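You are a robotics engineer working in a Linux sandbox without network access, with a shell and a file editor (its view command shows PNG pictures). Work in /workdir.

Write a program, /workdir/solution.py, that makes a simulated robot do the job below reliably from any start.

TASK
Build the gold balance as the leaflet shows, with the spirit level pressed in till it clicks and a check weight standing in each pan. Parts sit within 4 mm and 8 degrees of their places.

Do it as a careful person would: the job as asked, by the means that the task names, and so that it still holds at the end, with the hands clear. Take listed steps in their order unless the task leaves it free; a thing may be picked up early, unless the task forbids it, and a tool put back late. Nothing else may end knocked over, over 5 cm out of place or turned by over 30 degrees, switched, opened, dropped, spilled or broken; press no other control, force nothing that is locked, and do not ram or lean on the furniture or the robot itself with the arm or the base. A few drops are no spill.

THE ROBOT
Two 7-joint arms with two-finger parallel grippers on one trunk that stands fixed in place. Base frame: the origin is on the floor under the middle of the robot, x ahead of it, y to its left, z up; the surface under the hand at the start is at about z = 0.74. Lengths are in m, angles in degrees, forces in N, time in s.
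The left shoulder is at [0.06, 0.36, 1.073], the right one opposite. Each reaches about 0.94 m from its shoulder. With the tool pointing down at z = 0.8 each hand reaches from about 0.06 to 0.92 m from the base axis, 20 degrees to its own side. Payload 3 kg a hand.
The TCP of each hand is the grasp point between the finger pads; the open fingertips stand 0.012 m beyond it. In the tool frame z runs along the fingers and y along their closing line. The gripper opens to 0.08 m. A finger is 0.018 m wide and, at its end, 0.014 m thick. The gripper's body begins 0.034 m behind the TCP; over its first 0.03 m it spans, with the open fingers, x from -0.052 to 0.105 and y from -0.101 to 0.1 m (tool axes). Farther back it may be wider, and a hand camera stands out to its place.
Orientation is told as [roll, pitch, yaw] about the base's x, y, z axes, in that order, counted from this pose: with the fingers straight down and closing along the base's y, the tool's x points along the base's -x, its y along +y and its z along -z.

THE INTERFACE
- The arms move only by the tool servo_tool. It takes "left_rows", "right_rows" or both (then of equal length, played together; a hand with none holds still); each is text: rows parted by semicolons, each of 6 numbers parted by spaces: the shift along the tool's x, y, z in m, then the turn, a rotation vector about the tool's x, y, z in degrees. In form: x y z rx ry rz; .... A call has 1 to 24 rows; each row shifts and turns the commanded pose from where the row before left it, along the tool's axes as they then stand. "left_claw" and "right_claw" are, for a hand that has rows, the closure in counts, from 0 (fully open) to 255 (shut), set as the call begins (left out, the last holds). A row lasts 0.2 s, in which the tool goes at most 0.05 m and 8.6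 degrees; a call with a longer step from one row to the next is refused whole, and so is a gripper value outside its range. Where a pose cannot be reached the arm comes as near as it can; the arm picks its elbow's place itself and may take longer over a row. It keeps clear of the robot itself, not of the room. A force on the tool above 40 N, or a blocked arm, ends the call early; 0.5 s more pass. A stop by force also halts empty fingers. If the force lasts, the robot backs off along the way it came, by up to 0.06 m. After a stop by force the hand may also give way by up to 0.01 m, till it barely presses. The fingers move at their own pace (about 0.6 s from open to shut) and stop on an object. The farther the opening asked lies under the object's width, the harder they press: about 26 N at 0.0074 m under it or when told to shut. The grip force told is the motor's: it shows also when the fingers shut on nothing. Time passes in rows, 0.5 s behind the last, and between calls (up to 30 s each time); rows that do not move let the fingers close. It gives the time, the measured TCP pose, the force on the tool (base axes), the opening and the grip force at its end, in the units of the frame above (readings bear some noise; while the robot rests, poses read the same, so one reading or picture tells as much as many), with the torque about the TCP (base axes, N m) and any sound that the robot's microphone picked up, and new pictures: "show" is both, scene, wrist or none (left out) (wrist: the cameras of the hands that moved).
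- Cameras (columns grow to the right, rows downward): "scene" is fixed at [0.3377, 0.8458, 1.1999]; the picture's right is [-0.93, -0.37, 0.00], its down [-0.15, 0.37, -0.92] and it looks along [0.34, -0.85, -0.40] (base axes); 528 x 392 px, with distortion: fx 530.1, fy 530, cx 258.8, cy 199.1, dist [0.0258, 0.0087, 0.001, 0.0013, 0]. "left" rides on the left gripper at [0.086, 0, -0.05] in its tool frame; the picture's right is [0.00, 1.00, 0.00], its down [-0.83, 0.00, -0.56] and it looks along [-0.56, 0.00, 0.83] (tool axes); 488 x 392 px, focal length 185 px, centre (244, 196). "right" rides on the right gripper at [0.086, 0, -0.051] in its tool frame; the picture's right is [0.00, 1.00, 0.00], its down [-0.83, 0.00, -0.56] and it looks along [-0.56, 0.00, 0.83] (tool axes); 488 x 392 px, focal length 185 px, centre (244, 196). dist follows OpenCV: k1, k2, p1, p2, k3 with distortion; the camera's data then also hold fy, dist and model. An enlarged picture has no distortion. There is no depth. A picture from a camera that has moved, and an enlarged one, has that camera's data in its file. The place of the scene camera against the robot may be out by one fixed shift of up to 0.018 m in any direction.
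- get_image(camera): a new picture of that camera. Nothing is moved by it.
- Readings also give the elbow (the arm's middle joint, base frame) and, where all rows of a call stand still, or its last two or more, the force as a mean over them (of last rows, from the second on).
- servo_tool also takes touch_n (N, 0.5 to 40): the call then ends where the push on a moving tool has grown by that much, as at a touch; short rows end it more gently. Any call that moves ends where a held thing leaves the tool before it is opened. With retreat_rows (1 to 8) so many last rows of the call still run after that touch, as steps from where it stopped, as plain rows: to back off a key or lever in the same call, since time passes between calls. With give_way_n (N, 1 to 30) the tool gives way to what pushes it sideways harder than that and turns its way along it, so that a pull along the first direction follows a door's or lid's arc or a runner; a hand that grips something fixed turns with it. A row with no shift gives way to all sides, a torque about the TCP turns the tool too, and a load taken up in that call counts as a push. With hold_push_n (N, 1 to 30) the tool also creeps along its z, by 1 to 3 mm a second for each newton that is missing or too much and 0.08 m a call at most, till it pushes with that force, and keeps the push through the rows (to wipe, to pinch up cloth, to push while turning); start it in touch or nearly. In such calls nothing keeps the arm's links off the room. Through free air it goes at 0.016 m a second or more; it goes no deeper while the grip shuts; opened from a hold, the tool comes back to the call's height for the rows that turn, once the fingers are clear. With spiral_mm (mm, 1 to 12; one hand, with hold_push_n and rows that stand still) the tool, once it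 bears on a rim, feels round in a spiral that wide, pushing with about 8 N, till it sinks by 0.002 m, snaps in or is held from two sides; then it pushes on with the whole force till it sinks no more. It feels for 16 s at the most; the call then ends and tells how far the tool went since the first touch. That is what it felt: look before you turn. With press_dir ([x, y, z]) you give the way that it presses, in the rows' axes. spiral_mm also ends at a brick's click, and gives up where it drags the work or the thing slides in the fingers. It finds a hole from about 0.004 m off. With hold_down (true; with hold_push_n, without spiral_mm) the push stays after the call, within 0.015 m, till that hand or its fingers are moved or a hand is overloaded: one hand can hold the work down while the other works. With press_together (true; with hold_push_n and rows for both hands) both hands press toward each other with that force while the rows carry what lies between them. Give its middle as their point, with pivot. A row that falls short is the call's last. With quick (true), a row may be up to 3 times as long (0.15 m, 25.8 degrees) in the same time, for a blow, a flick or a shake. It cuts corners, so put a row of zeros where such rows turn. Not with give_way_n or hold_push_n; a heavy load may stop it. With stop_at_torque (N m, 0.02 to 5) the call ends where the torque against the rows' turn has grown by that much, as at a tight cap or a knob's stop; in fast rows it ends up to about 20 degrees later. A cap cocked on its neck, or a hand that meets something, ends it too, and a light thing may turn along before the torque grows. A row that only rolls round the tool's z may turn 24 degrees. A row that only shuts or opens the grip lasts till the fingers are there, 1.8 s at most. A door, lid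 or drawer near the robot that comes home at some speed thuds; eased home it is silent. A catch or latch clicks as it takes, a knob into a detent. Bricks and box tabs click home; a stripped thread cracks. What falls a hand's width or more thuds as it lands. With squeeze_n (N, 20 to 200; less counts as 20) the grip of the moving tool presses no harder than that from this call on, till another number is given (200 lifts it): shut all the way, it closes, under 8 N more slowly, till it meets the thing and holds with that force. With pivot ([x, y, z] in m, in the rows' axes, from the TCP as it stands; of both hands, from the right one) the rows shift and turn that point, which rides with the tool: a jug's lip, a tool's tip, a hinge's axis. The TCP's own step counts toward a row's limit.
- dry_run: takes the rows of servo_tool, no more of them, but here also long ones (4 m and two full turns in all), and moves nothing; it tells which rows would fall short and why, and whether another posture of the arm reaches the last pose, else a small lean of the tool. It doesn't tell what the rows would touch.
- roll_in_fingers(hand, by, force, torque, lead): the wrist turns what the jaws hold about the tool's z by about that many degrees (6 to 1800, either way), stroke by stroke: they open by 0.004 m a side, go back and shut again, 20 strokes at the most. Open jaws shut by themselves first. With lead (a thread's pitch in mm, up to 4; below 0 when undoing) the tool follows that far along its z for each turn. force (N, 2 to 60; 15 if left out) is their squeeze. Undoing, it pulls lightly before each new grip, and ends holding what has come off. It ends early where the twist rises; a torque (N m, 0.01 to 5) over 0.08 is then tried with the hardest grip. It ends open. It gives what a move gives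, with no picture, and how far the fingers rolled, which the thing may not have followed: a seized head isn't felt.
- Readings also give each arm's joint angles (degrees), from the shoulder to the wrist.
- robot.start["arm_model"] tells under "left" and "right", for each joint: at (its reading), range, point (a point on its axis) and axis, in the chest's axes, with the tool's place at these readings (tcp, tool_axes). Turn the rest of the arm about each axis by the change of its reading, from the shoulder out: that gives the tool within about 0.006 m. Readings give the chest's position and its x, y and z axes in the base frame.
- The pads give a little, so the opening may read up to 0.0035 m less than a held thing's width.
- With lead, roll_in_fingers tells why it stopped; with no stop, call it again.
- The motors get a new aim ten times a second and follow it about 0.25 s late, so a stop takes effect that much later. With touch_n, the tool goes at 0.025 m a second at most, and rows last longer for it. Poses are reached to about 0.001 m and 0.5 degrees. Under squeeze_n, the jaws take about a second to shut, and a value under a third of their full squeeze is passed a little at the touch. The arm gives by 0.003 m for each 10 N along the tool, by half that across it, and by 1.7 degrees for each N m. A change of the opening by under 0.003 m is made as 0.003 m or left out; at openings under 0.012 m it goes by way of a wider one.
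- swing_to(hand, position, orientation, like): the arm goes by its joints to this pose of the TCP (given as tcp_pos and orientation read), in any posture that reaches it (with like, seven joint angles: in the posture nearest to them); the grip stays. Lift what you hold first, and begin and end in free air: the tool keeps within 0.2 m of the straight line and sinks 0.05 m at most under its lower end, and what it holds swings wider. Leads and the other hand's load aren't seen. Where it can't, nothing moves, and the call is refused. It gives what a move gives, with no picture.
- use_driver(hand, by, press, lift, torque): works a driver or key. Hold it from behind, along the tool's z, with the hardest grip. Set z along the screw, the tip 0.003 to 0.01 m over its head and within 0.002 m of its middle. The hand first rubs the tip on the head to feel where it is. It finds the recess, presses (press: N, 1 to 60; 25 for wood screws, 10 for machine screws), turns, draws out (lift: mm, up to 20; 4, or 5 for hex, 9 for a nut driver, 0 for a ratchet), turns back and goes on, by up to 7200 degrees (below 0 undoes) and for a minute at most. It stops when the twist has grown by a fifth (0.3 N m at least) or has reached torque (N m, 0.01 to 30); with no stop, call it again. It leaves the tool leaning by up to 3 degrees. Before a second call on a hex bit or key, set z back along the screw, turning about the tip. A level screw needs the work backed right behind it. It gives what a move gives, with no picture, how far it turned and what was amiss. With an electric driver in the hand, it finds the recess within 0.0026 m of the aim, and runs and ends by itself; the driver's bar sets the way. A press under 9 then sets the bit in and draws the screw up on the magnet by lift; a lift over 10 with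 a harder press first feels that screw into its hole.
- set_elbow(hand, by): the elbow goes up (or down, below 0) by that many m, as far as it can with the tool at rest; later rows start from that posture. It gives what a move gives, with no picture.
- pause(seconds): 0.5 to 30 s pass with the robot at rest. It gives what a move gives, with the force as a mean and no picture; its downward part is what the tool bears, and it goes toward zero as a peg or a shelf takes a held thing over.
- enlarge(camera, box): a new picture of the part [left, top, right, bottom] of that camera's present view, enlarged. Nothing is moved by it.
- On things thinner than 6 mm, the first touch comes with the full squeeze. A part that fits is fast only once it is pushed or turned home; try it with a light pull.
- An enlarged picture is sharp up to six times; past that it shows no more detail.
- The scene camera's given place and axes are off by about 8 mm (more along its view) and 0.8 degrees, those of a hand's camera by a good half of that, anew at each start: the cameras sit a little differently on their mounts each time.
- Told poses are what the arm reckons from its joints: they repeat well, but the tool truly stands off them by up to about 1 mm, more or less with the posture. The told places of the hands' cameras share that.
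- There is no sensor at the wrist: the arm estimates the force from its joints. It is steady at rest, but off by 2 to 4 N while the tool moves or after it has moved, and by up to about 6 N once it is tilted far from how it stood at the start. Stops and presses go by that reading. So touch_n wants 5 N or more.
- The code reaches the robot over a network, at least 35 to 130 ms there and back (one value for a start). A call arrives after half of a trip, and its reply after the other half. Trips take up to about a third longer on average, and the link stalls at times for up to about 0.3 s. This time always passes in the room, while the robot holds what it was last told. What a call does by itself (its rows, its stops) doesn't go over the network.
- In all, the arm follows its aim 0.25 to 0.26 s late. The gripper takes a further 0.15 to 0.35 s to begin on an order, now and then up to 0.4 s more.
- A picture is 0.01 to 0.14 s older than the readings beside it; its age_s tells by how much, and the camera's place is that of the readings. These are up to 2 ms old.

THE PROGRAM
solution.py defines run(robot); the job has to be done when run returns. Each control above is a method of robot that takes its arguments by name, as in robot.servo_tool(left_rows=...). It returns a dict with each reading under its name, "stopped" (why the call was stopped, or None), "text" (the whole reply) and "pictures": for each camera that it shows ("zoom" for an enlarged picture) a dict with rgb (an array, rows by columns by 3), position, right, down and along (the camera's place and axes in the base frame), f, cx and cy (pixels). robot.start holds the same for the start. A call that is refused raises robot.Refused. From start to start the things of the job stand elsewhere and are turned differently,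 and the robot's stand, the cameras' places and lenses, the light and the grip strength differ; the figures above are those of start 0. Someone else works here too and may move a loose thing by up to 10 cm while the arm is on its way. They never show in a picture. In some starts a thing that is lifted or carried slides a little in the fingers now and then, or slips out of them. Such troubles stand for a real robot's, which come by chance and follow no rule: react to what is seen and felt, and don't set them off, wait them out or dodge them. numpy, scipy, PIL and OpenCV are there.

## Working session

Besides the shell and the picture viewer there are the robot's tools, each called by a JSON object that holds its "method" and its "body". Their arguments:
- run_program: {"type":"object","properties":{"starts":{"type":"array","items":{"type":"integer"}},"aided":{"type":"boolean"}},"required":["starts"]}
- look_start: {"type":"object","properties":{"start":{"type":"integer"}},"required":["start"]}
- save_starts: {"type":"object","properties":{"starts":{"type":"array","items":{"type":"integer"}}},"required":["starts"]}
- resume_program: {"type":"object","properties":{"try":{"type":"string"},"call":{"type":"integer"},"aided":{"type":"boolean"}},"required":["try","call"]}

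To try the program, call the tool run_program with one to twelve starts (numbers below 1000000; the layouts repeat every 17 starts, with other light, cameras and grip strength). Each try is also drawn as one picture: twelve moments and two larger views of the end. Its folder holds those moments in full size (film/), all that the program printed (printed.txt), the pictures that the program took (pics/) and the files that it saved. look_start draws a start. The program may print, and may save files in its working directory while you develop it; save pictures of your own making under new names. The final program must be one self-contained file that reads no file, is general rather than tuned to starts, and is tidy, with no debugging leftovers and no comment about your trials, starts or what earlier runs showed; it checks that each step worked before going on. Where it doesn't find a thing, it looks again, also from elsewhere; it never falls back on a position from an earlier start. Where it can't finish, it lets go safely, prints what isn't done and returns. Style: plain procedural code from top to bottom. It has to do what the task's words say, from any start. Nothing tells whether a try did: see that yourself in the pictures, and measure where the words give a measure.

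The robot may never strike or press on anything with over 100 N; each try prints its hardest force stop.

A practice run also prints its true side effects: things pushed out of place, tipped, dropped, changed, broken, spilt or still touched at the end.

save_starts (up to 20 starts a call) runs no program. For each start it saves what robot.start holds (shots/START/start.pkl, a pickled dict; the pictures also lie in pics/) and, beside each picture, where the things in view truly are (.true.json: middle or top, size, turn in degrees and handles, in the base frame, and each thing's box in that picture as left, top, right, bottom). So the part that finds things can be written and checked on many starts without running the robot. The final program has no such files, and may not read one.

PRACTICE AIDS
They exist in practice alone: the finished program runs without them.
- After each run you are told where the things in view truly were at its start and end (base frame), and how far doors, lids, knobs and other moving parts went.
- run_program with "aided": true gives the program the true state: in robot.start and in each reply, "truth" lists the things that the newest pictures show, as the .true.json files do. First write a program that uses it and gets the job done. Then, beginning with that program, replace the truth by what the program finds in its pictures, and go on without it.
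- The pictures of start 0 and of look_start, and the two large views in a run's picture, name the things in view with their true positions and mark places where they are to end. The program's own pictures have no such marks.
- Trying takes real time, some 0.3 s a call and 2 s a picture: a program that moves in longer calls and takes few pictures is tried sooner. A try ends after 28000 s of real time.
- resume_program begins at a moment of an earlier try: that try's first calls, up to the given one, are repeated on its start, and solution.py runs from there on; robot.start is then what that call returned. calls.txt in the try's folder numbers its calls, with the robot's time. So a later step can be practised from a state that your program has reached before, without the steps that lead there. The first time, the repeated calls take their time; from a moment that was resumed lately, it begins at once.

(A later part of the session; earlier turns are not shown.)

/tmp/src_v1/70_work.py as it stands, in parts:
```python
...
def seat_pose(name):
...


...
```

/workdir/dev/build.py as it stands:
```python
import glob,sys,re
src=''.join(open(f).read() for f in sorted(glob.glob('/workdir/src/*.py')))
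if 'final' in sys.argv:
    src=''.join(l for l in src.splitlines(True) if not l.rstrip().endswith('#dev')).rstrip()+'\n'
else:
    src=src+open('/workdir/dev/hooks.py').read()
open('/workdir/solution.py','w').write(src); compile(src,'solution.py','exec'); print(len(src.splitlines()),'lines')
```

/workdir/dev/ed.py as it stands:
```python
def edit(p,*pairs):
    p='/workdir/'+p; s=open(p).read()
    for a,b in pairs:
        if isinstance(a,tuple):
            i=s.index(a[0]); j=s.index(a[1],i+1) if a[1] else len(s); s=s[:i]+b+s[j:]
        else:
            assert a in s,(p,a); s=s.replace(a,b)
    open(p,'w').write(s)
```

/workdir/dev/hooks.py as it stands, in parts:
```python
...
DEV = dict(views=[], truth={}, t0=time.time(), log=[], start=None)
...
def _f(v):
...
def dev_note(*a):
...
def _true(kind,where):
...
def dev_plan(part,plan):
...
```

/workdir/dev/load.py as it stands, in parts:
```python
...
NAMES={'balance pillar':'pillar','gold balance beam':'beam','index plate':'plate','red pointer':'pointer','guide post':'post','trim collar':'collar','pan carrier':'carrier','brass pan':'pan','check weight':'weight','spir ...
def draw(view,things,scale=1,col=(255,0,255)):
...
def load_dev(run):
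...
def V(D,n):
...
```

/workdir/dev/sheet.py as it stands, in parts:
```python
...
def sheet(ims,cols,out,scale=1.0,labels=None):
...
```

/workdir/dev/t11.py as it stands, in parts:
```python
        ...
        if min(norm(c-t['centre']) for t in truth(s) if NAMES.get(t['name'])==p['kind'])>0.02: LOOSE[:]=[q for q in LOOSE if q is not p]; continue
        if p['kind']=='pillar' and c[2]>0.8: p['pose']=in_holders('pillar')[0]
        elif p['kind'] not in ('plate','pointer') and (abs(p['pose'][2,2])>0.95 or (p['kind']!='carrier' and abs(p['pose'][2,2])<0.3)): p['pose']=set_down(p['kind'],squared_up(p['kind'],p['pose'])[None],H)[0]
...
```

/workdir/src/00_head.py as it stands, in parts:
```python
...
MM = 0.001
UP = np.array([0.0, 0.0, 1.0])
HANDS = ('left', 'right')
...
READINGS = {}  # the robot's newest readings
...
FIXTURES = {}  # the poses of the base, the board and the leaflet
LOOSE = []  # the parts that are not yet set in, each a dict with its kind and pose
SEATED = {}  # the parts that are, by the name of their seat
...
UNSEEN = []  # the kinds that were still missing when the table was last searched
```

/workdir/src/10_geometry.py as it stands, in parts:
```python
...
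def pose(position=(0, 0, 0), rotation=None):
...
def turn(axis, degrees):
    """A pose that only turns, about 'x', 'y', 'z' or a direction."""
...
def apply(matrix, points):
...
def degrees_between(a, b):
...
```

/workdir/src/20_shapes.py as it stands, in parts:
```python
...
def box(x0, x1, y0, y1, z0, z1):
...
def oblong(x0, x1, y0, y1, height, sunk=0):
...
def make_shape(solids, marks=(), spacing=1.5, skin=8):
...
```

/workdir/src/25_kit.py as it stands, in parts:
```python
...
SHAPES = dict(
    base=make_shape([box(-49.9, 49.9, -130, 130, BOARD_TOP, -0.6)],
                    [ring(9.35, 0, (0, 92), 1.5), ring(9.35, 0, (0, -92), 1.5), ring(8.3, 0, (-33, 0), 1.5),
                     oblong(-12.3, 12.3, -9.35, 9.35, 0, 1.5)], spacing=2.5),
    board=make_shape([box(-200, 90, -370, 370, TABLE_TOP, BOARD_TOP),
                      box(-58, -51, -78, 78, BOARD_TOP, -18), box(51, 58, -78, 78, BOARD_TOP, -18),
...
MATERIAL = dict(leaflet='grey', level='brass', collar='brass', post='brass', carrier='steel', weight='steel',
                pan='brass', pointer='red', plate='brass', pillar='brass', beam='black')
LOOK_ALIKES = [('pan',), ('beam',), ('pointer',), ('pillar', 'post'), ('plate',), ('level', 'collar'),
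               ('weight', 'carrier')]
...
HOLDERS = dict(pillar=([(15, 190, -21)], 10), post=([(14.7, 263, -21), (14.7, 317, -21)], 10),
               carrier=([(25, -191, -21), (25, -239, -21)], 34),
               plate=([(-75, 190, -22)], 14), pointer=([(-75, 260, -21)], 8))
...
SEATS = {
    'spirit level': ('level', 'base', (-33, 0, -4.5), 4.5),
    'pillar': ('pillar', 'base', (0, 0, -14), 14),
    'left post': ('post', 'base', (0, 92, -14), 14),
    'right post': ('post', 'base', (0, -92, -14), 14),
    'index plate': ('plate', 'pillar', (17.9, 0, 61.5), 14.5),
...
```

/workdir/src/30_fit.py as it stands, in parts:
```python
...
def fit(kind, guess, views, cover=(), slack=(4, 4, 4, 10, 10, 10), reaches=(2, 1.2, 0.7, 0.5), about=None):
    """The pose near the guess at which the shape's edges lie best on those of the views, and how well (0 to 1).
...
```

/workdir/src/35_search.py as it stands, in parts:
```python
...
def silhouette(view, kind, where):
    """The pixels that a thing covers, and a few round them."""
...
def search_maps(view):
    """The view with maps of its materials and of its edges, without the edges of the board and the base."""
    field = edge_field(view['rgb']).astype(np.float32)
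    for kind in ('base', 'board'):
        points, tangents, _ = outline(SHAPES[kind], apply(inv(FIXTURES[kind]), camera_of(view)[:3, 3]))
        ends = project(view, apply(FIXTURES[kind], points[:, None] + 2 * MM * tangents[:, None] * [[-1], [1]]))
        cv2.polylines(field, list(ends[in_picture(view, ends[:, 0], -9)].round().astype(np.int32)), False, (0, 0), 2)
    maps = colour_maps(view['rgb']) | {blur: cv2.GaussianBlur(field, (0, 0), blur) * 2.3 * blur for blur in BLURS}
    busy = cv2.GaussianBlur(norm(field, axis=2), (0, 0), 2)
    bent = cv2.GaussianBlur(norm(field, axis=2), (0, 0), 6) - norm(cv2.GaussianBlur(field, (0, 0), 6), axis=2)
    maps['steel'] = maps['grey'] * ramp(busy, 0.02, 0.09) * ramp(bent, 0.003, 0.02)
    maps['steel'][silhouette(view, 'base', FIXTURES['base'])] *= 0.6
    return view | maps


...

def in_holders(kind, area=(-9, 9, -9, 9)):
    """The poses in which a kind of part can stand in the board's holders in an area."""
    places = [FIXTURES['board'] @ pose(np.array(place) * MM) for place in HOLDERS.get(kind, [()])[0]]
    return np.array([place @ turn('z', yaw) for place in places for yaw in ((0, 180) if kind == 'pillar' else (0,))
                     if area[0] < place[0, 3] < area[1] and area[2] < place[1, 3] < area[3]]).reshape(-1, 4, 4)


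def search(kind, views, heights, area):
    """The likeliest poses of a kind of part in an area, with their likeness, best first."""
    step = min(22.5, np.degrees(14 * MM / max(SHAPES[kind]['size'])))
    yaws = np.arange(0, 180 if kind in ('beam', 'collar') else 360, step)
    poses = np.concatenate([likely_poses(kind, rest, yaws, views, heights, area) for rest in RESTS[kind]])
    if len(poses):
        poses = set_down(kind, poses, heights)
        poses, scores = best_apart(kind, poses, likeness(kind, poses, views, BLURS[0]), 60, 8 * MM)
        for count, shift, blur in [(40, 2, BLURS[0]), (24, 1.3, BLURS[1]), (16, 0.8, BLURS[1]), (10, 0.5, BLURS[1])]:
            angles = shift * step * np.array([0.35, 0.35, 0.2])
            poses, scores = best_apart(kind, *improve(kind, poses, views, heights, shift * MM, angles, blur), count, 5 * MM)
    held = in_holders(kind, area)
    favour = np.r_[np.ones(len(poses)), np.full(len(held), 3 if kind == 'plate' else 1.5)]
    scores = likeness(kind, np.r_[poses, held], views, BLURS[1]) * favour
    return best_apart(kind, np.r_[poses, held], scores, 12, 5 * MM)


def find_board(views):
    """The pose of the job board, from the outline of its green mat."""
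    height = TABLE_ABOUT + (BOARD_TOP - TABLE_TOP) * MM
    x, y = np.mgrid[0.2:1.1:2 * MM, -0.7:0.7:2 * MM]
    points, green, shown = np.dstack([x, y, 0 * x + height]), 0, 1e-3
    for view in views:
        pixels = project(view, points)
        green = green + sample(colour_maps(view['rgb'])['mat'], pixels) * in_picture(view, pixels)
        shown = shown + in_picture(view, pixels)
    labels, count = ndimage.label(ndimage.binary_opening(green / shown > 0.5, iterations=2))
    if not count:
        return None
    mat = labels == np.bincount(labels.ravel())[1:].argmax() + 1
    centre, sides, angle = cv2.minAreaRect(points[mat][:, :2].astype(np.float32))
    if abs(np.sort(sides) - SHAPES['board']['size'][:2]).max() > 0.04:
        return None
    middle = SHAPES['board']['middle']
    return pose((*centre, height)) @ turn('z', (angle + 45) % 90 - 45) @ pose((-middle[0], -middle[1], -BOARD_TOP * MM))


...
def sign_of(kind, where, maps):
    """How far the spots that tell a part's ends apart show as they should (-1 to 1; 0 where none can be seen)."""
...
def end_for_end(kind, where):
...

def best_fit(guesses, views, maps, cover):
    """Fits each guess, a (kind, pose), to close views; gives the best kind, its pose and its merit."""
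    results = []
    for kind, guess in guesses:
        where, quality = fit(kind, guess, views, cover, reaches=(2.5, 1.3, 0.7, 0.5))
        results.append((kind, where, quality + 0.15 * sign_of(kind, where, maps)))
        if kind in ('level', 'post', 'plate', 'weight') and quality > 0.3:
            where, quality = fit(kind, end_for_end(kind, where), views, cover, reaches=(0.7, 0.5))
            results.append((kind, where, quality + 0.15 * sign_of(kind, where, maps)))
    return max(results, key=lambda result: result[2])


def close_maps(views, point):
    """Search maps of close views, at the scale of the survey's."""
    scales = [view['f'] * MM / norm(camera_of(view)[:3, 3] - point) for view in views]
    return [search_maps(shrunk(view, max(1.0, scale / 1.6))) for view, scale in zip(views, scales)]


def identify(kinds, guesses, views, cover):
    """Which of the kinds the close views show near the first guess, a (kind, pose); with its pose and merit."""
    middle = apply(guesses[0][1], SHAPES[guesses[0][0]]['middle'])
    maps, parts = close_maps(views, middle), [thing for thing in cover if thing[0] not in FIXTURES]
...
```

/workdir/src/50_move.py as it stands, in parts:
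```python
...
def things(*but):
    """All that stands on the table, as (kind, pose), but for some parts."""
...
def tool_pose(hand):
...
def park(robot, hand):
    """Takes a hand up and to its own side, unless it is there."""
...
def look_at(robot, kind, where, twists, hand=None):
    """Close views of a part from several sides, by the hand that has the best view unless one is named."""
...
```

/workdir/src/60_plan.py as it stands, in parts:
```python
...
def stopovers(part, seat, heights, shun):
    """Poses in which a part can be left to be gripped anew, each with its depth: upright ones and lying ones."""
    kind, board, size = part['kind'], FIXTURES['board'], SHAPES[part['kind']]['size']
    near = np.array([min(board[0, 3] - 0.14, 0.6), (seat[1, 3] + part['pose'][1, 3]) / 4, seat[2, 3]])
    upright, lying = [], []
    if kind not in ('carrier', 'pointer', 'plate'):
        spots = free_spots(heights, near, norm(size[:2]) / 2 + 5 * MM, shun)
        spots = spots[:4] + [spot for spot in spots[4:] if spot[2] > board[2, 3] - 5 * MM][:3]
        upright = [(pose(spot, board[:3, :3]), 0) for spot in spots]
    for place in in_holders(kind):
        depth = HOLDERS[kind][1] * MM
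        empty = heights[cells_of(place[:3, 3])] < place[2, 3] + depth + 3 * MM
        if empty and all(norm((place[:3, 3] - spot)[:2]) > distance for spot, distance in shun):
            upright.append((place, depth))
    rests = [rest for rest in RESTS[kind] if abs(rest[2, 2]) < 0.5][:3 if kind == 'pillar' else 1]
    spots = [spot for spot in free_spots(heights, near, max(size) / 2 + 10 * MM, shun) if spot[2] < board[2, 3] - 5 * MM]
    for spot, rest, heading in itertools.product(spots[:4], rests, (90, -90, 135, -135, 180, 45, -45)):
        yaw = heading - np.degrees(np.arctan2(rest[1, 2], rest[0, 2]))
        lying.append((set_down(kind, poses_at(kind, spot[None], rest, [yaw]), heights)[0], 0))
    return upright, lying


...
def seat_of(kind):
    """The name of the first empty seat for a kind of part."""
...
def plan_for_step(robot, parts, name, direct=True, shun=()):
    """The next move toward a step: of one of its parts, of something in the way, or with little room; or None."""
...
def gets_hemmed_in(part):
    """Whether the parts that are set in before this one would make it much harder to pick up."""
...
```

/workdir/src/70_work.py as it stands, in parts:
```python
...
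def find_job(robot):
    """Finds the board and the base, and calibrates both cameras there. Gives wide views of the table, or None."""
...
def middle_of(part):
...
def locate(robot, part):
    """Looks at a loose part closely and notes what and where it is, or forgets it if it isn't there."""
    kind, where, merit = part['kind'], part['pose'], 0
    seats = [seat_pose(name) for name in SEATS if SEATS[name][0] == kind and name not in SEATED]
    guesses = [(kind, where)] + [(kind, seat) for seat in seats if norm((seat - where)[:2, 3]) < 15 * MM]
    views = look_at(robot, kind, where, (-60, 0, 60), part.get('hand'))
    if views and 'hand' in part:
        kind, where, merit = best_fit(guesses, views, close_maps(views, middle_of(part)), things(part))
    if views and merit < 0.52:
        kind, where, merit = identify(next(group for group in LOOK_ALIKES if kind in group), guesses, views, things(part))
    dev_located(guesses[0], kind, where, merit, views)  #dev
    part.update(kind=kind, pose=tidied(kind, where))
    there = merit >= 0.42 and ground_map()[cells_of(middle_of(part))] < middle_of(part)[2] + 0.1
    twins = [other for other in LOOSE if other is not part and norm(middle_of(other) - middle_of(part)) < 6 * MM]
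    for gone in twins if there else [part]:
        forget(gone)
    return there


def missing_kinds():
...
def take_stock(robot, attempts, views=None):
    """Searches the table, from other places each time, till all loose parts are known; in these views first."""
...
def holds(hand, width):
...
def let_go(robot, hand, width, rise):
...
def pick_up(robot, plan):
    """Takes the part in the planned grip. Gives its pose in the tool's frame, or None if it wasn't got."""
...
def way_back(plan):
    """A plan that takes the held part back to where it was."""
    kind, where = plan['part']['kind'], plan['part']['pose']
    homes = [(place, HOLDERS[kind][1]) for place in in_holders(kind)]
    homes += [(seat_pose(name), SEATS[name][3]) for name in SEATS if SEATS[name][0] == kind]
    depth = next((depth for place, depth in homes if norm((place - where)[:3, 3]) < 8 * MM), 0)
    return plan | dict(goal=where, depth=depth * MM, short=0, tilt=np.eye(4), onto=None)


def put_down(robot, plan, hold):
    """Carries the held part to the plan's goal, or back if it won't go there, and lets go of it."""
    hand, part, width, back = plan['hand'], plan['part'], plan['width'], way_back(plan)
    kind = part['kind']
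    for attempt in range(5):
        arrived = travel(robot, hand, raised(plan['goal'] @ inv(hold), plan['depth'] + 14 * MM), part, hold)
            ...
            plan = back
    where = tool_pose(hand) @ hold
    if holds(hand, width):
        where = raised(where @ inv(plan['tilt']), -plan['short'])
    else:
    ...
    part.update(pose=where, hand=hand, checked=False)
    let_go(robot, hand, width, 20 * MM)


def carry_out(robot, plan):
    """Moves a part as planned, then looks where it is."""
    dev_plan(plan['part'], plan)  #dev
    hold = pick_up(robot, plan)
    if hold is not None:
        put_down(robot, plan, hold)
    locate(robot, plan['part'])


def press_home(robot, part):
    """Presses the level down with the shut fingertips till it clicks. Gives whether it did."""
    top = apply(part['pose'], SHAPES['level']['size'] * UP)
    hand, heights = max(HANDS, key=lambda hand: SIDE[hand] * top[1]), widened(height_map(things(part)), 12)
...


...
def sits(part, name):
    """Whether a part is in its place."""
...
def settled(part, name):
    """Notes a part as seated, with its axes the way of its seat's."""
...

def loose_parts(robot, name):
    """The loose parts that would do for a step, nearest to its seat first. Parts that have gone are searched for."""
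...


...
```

View /tmp/v.png

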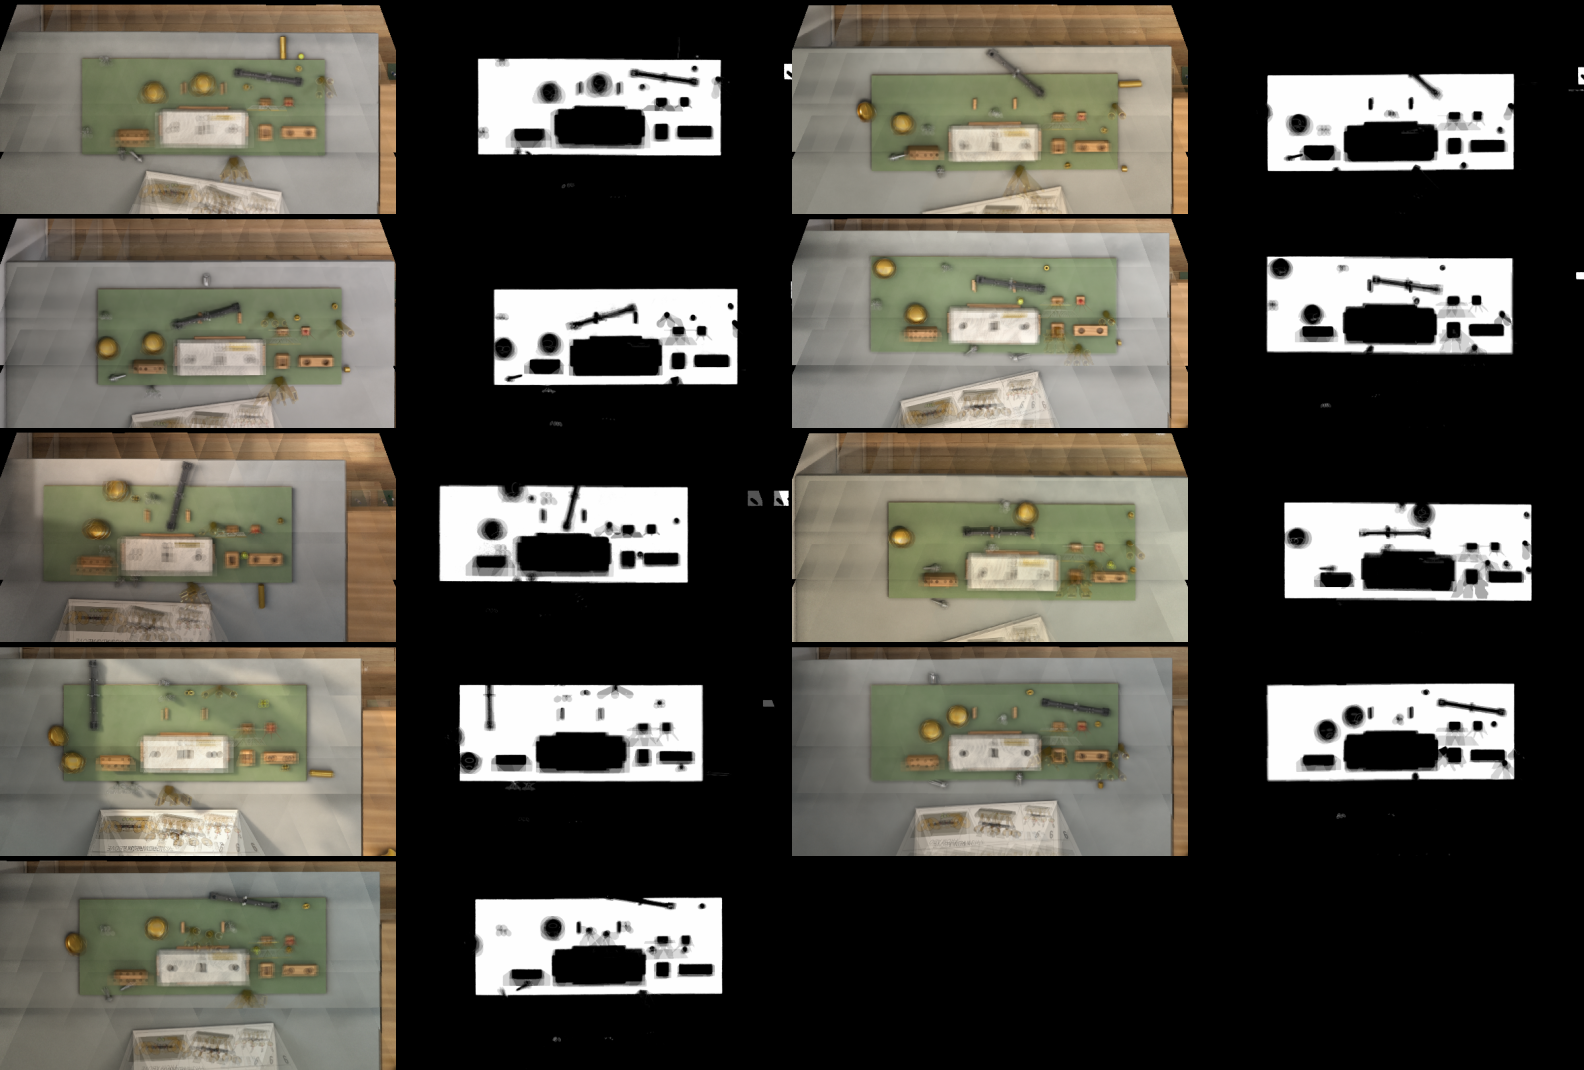

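```bash
cd /workdir; cat > /tmp/e61.py <<'EOF'
exec(open('/workdir/dev/ed.py').read())
edit('src/25_kit.py',
("oblong(-12.3, 12.3, -9.35, 9.35, 0, 1.5)], spacing=2.5),\n","oblong(-12.3, 12.3, -9.35, 9.35, 0, 1.5), oblong(-42, -28, 25, 95, 0.1)], spacing=2.5),\n    label=make_shape([box(-42, -28, 25, 95, -4, 0.1)]),\n"),
("LOOK_ALIKES = [","LEAST_MERIT = dict(brass=0.42, red=0.42, steel=0.36, black=0.36)  # mirrors and dark things have faint outlines\nLOOK_ALIKES = ["))
edit('src/35_search.py',
("    maps['steel'][silhouette(view, 'base', FIXTURES['base'])] *= 0.6\n","    maps['steel'][silhouette(view, 'base', FIXTURES['base'])] *= 0.6\n    maps['brass'][silhouette(view, 'label', FIXTURES['base'])] *= 0.3\n"),
(('def in_holders(kind, area','def search('),'''def holder_places(kind):
    """Where a kind of part can stand in the board's holders, as (pose, depth)."""
    places, depth = HOLDERS.get(kind, ((), 0))
    return [(FIXTURES['board'] @ pose(np.array(place) * MM) @ turn('z', yaw), depth * MM)
            for place in places for yaw in ((0, 180) if kind == 'pillar' else (0,))]


def open_seats(kind):
    """The empty seats for a kind of part that are there so far, as (pose, depth)."""
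    return [(seat_pose(name), depth * MM) for name, (wanted, parent, _, depth) in SEATS.items()
            if wanted == kind and name not in SEATED and parent in ('base', *SEATED)]


'''),
("    held = in_holders(kind, area)\n","""    held = np.array([place for place, _ in holder_places(kind) + open_seats(kind)]).reshape(-1, 4, 4)
    held = held[((held[:, :2, 3] > area[::2]) & (held[:, :2, 3] < area[1::2])).all(1)]
"""),
('''    labels, count = ndimage.label(ndimage.binary_opening(green / shown > 0.5, iterations=2))
    if not count:
        return None
    mat = labels == np.bincount(labels.ravel())[1:].argmax() + 1
''','''    mat = ndimage.binary_opening(green / shown > 0.5, iterations=2)
    labels, count = ndimage.label(ndimage.binary_dilation(mat, iterations=12))
    if not count:
        return None
    mat &= labels == np.bincount(labels.ravel())[1:].argmax() + 1
'''),
(('def best_fit(guesses, views, maps, cover):','def close_maps'),'''def best_fit(guesses, views, maps, cover):
    """Fits each guess, a (kind, pose), to close views, and then poses near the best. Gives kind, pose and merit."""
    results = []

    def try_out(kind, guess):
        where, quality = fit(kind, guess, views, cover, reaches=(2.5, 1.3, 0.7, 0.5))
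        results.append((kind, where, quality + 0.15 * sign_of(kind, where, maps)))
        return where, quality

    for kind, guess in guesses:
        where, quality = try_out(kind, guess)
        if kind in ('level', 'post', 'plate', 'weight') and quality > 0.3:
            try_out(kind, end_for_end(kind, where))
    for axis, lean in itertools.product('xy', (4, -4)):
        kind, where, _ = max(results, key=lambda result: result[2])
        try_out(kind, where @ turn(axis, lean))
        try_out(kind, where @ pose((0, 0, lean * 0.75 * MM)) @ turn(axis, lean / 2))
    return max(results, key=lambda result: result[2])


'''))
edit('src/60_plan.py',
('''    for place in in_holders(kind):
        depth = HOLDERS[kind][1] * MM
''','''    for place, depth in holder_places(kind):
'''))
edit('src/70_work.py',
('''    seats = [seat_pose(name) for name in SEATS if SEATS[name][0] == kind and name not in SEATED]
    guesses = [(kind, where)] + [(kind, seat) for seat in seats if norm((seat - where)[:2, 3]) < 15 * MM]
''','''    guesses = [(kind, where)] + [(kind, seat) for seat, _ in open_seats(kind) if norm((seat - where)[:2, 3]) < 15 * MM]
'''),
("    there = merit >= 0.42 and","    there = merit > LEAST_MERIT[MATERIAL[kind]] and"),
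(('    homes = [(place, HOLDERS','def put_down'),'''    homes = holder_places(kind) + open_seats(kind)
    depth = next((depth for place, depth in homes if norm((place - where)[:3, 3]) < 8 * MM), 0)
    return plan | dict(goal=where, depth=depth, short=0, tilt=np.eye(4), onto=None)


'''),
('''or back if it won't go there, and lets go of it."""''','''or back if it won't go there. Gives whether it stayed in the hand."""'''),
('''    where = tool_pose(hand) @ hold
    if holds(hand, width):
''','''    where, kept = tool_pose(hand) @ hold, holds(hand, width)
    if kept:
'''),
('''    let_go(robot, hand, width, 20 * MM)

''','''    let_go(robot, hand, width, 20 * MM)
    return kept

'''),
(('def carry_out(robot, plan):','def press_home'),'''def carry_out(robot, plan):
    """Moves a part as planned, then looks where it is; and at the balance, if the part fell near that."""
    dev_plan(plan['part'], plan)  #dev
    part, hold = plan['part'], pick_up(robot, plan)
    fell = hold is not None and not put_down(robot, plan, hold)
    x, y, _ = apply(inv(FIXTURES['base']), middle_of(part))
    locate(robot, part)
    if fell and abs(x) < 0.07 and abs(y) < 0.16:
        inspect(robot)


'''),
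(('def loose_parts(robot, name):',None),'''def inspect(robot):
    """Looks whether the parts that lie loosely on the balance still sit; those that don't are loose again."""
    covered = [SEATS[name][1] for name in SEATED if SEATS[name][0] == 'pan']
    for name in [name for name in SEATS if name in SEATED and SEATS[name][1] != 'base' and name not in covered]:
        part = SEATED[name]
        views = look_at(robot, part['kind'], part['pose'], (-40, 40), part['hand'])
        where, quality = fit(part['kind'], part['pose'], views, things(part), (1.5, 1.5, 1, 3, 3, 3))
        dev_note('inspected', name, quality, (where - part['pose'])[:3, 3] / MM)  #dev
        if quality < 0.3 or not sits(part | dict(pose=where), name):
            LOOSE.append(SEATED.pop(name))
            if locate(robot, part) and sits(part, name):
                settled(part, name)


def loose_parts(robot, name):
    """The loose parts that would do for a step, nearest to its seat first. Parts that have gone are searched for."""
    kind = SEATS[name][0]
    if not any(part['kind'] == kind for part in LOOSE):
        take_stock(robot, 5)
    elif missing_kinds() != UNSEEN:
        take_stock(robot, 3)
    parts = [part for part in LOOSE if part['kind'] == kind]
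    return sorted(parts, key=lambda part: norm(middle_of(part) - seat_pose(name)[:3, 3]))


def work_on(robot, name, counts):
    """Does the next thing toward a step, counting how it goes. Gives whether it is worth going on."""
    parts = loose_parts(robot, name)
    if not parts:
        return False
    if not sits(parts[0], name):
        regrip = counts['direct'] == 3
        plan = plan_for_step(robot, parts, name, direct=not regrip)
        counts['direct'] = 0 if regrip else counts['direct'] + bool(plan and plan['onto'])
        if plan:
            carry_out(robot, plan)
        else:
            dev_plan(parts[0], None)  #dev
            counts['stuck'] += 1
            locate(robot, parts[0])
    elif SEATS[name][0] == 'level' and not counts['clicks']:
        counts['clicks'] += press_home(robot, parts[0])
        locate(robot, parts[0])
    else:
        settled(parts[0], name)
        dev_note('STEP', name, READINGS['t'])  #dev
        return True
    counts['moves'] += 1
    return counts['moves'] < 16 and counts['stuck'] < 3


def gather_early(robot):
    """Fetches those parts to the front that the growing balance would hem in."""
    for part in list(LOOSE):
        for _ in range(3):
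            if not any(other is part for other in LOOSE) or not gets_hemmed_in(part):
                break
            if plan := plan_for_step(robot, [part], seat_of(part['kind']), False, [(FIXTURES['base'][:3, 3], 0.13)]):
                carry_out(robot, plan)


def steps_left():
    return [name for name in SEATS if name not in SEATED]


def build(robot):
    """Does the steps in their order, looks the balance over, and does again what has come undone."""
    counts = collections.defaultdict(collections.Counter)
    for _ in range(3):
        while steps_left():
            if not work_on(robot, steps_left()[0], counts[steps_left()[0]]):
                return
        inspect(robot)
        if not steps_left():
            return


def run(robot):
    READINGS.update(robot.start)
    views = find_job(robot)
    if views:
        take_stock(robot, 4, views)
        gather_early(robot)
        build(robot)
    for hand in HANDS:
        park(robot, hand)
    print('Not set in: ' + ', '.join(steps_left()) + '.' if steps_left() else 'The balance is built.')
'''),
("part['pose'], (-40, 40), part['hand'])","part['pose'], (-40, 40), part.get('hand'))"))
edit('dev/t11.py',("in_holders('pillar')[0]","holder_places('pillar')[0][0]"))
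EOF
python /tmp/e61.py && python dev/build.py && cat > dev/t19.py <<'EOF'
# re-run best_fit on logged close looks: old vs new error
exec(open('/workdir/dev/load.py').read())
for run in sys.argv[1:]:
    D=load_dev(run); out=[]; t0=time.time()
    for n,v in enumerate(D['views']):
        if 'located' not in v or n>400: continue
        guess,kind,where,merit,ns=v['located']; views=[V(D,i) for i in ns]
        T=[t for i in ns for t in (D['views'][i]['truth'] or []) if NAMES.get(t['name'])==kind]
        if not T: continue
        mid=lambda w:apply(w,SHAPES[kind]['middle']); t=min(T,key=lambda t:norm(mid(where)-t['centre']))
        if norm(mid(where)-t['centre'])>0.012: continue
        cover=[(k,p) for k,p in v['things'] if not np.allclose(p,guess[1])]
        k2,w2,m2=best_fit([(kind,guess[1]),(kind,where)],views,close_maps(views,mid(where)),cover)
        e1,e2=norm(mid(where)-t['centre'])*1000,norm(mid(w2)-t['centre'])*1000
        a1,a2=(abs(min(x,180-x) if kind=='collar' else x)-(min(t['tilt'],180-t['tilt']) if kind=='collar' else t['tilt']) for x in (degrees_between(where[:3,2],UP),degrees_between(w2[:3,2],UP)))
        out.append((e1,e2,abs(a1),abs(a2)))
        if abs(e1-e2)>0.6 or abs(abs(a1)-abs(a2))>1.5 or e2>2: print(run,ns[0],kind,'merit %.2f>%.2f err %.1f>%.1f tilt %.1f>%.1f'%(merit,m2,e1,e2,a1,a2))
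    print(run,len(out),np.mean(out,0),round(time.time()-t0),flush=True)
EOF
(timeout 550 python dev/t19.py 013_start0 013_start1 013_start2 011_start6 > /tmp/a.txt 2>&1 & timeout 550 python dev/t19.py 013_start14 013_start7 013_start16 011_start7 > /tmp/b.txt 2>&1; wait; cat /tmp/a.txt /tmp/b.txt)
```

```text
1901 lines
013_start0 112 plate merit 0.69>0.89 err 1.2>0.7 tilt -3.2>-0.1
013_start0 34 [0.8  0.78 0.62 0.54] 57
013_start1 123 plate merit 0.71>0.89 err 1.0>0.8 tilt -3.5>-0.3
013_start1 34 [0.86 0.84 0.61 0.48] 48
013_start2 113 plate merit 0.68>0.94 err 0.7>0.6 tilt -2.9>-0.2
013_start2 176 weight merit 0.56>0.57 err 0.6>1.4 tilt 0.8>0.2
013_start2 40 [0.62 0.65 0.49 0.41] 61
011_start6 62 plate merit 0.63>0.88 err 2.1>1.2 tilt -2.6>-0.1
011_start6 151 plate merit 0.59>0.89 err 0.7>1.0 tilt -2.4>-0.3
011_start6 41 [1.   0.99 0.78 0.69] 58
013_start14 142 plate merit 0.41>0.75 err 2.9>1.5 tilt -2.3>-0.0
013_start14 23 [1.08 1.02 0.44 0.37] 39
013_start7 37 [0.68 0.69 0.55 0.57] 55
013_start16 161 weight merit 0.52>0.64 err 1.6>1.0 tilt 0.4>0.2
013_start16 34 [1.07 1.05 0.45 0.47] 51
011_start7 38 weight merit 0.50>0.51 err 0.6>1.3 tilt 1.0>1.3
011_start7 47 weight merit 0.47>0.49 err 0.9>2.1 tilt 0.9>2.9
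011_start7 98 pillar merit 0.76>0.76 err 2.4>2.4 tilt 0.1>0.1
011_start7 118 plate merit 0.51>0.66 err 3.6>6.6 tilt 0.5>1.3
011_start7 122 plate merit 0.66>0.69 err 6.5>6.4 tilt 1.4>1.8
011_start7 127 plate merit 0.82>0.93 err 5.1>0.5 tilt 0.5>0.1
011_start7 132 plate merit 0.65>0.93 err 2.2>0.6 tilt -1.7>-0.0
011_start7 45 [0.98 0.96 0.45 0.49] 58
```

```bash
cd /workdir; cat > /tmp/w.py <<'EOF'
exec(open('/workdir/dev/load.py').read())
D=load_dev('011_start7'); SEATED.update(pillar=D['seated']['pillar']); ims=[]
for n in (120,124):
    v=D['views'][n]; guess,kind,where,merit,ns=v['located']; views=[V(D,i) for i in ns]
    cover=[(k,p) for k,p in v['things'] if not np.allclose(p,guess[1])]; mid=lambda w:apply(w,SHAPES[kind]['middle'])
    DEV['last']=v['truth']
    for g in ([guess],[guess,(kind,seat_pose('index plate'))],[(kind,seat_pose('index plate'))]):
        k2,w2,m2=best_fit(g,views,close_maps(views,mid(where)),cover); print(_f(guess[1]),_f(w2),round(m2,2),_true(kind,w2))
    ims+=[draw(x,[(kind,w2)]) for x in views]
sheet(ims,3,'/tmp/v.png')
EOF
python /tmp/w.py
```

```text
<[698.0 12.0 819.7] [-0.12 -0.12 0.07]> <[700.6 8.4 815.0] [-5.4 3.6 176.9]> 0.53 err[3.4 -2.11 -5.1] tilt 4/3
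<[698.0 12.0 819.7] [-0.12 -0.12 0.07]> <[697.0 12.0 819.8] [0.06 -3.3 -0.14]> 0.91 err[-0.05 0.00 -0.23] tilt 3/3
<[698.0 12.0 819.7] [-0.12 -0.12 0.07]> <[697.0 12.0 819.8] [0.06 -3.3 -0.14]> 0.91 err[-0.05 0.00 -0.23] tilt 3/3
<[700.3 9.9 819.3] [-0.88 -3.4 -2.92]> <[700.9 7.2 815.0] [-3.2 -3.8 -2.91]> 0.67 err[3.6 -2.68 -5.1] tilt 5/3
<[700.3 9.9 819.3] [-0.88 -3.4 -2.92]> <[696.9 12.0 819.9] [0.05 -3.3 -0.20]> 0.92 err[-0.15 -0.05 -0.12] tilt 3/3
<[700.3 9.9 819.3] [-0.88 -3.4 -2.92]> <[696.9 12.0 819.9] [0.05 -3.3 -0.20]> 0.92 err[-0.15 -0.05 -0.12] tilt 3/3
```

View /tmp/v.png

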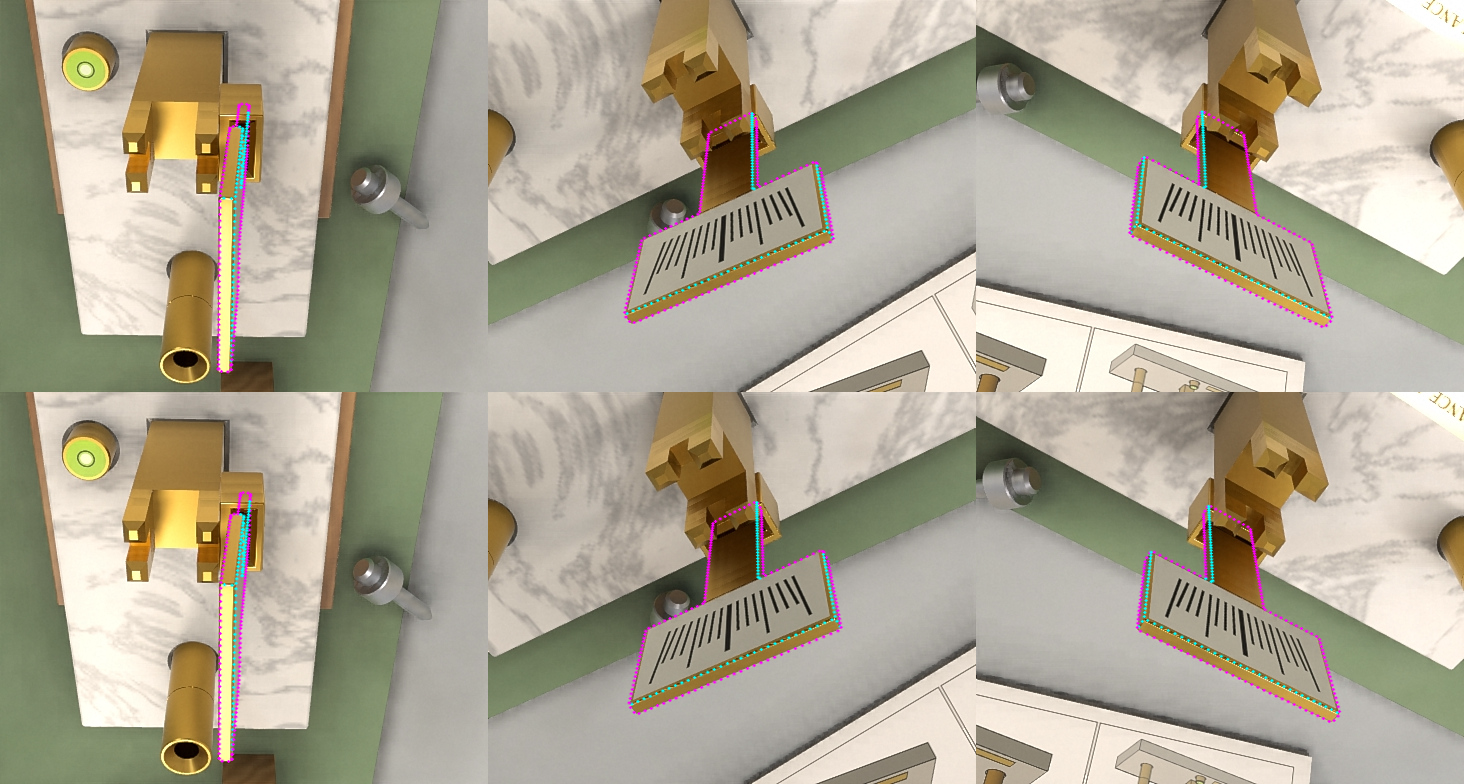

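```bash
cd /workdir; cat > /tmp/e62.py <<'EOF'
exec(open('/workdir/dev/ed.py').read())
edit('src/35_search.py',
(("    for axis, lean in itertools.product('xy', (4, -4)):","    return max(results, key=lambda result: result[2])"),
'''    for axis, lean in itertools.product('yx', (4, -4)):
        kind, where, merit = max(results, key=lambda result: result[2])
        if merit < 0.85:
            try_out(guesses[0][0], guesses[0][1] @ turn(axis, lean))
            try_out(kind, where @ turn(axis, lean))
            try_out(kind, where @ pose((0, 0, lean * 0.75 * MM)) @ turn(axis, lean / 2))
'''))
EOF
python /tmp/e62.py; python /tmp/w.py; python dev/build.py; cp solution.py /tmp/sol_014.py; timeout 500 python dev/t12.py 14 5 2>&1 | tail -20
```

```text
<[698.0 12.0 819.7] [-0.12 -0.12 0.07]> <[697.0 12.0 819.8] [0.07 -3.3 -0.14]> 0.91 err[-0.04 0.00 -0.23] tilt 3/3
<[698.0 12.0 819.7] [-0.12 -0.12 0.07]> <[697.0 12.0 819.8] [0.07 -3.3 -0.13]> 0.91 err[-0.05 0.00 -0.23] tilt 3/3
<[698.0 12.0 819.7] [-0.12 -0.12 0.07]> <[697.0 12.0 819.8] [0.07 -3.3 -0.13]> 0.91 err[-0.05 0.00 -0.23] tilt 3/3
<[700.3 9.9 819.3] [-0.88 -3.4 -2.92]> <[696.9 12.0 819.9] [0.05 -3.3 -0.19]> 0.92 err[-0.15 -0.05 -0.12] tilt 3/3
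<[700.3 9.9 819.3] [-0.88 -3.4 -2.92]> <[696.9 12.0 819.9] [0.05 -3.3 -0.19]> 0.92 err[-0.15 -0.05 -0.13] tilt 3/3
<[700.3 9.9 819.3] [-0.88 -3.4 -2.92]> <[696.9 12.0 819.9] [0.05 -3.3 -0.19]> 0.92 err[-0.15 -0.05 -0.13] tilt 3/3
1903 lines
14 15 [] 35s 464 MB {}
5 15 ['carrier13 [500.  -9. 762.] d312'] 33s 652 MB {}
```

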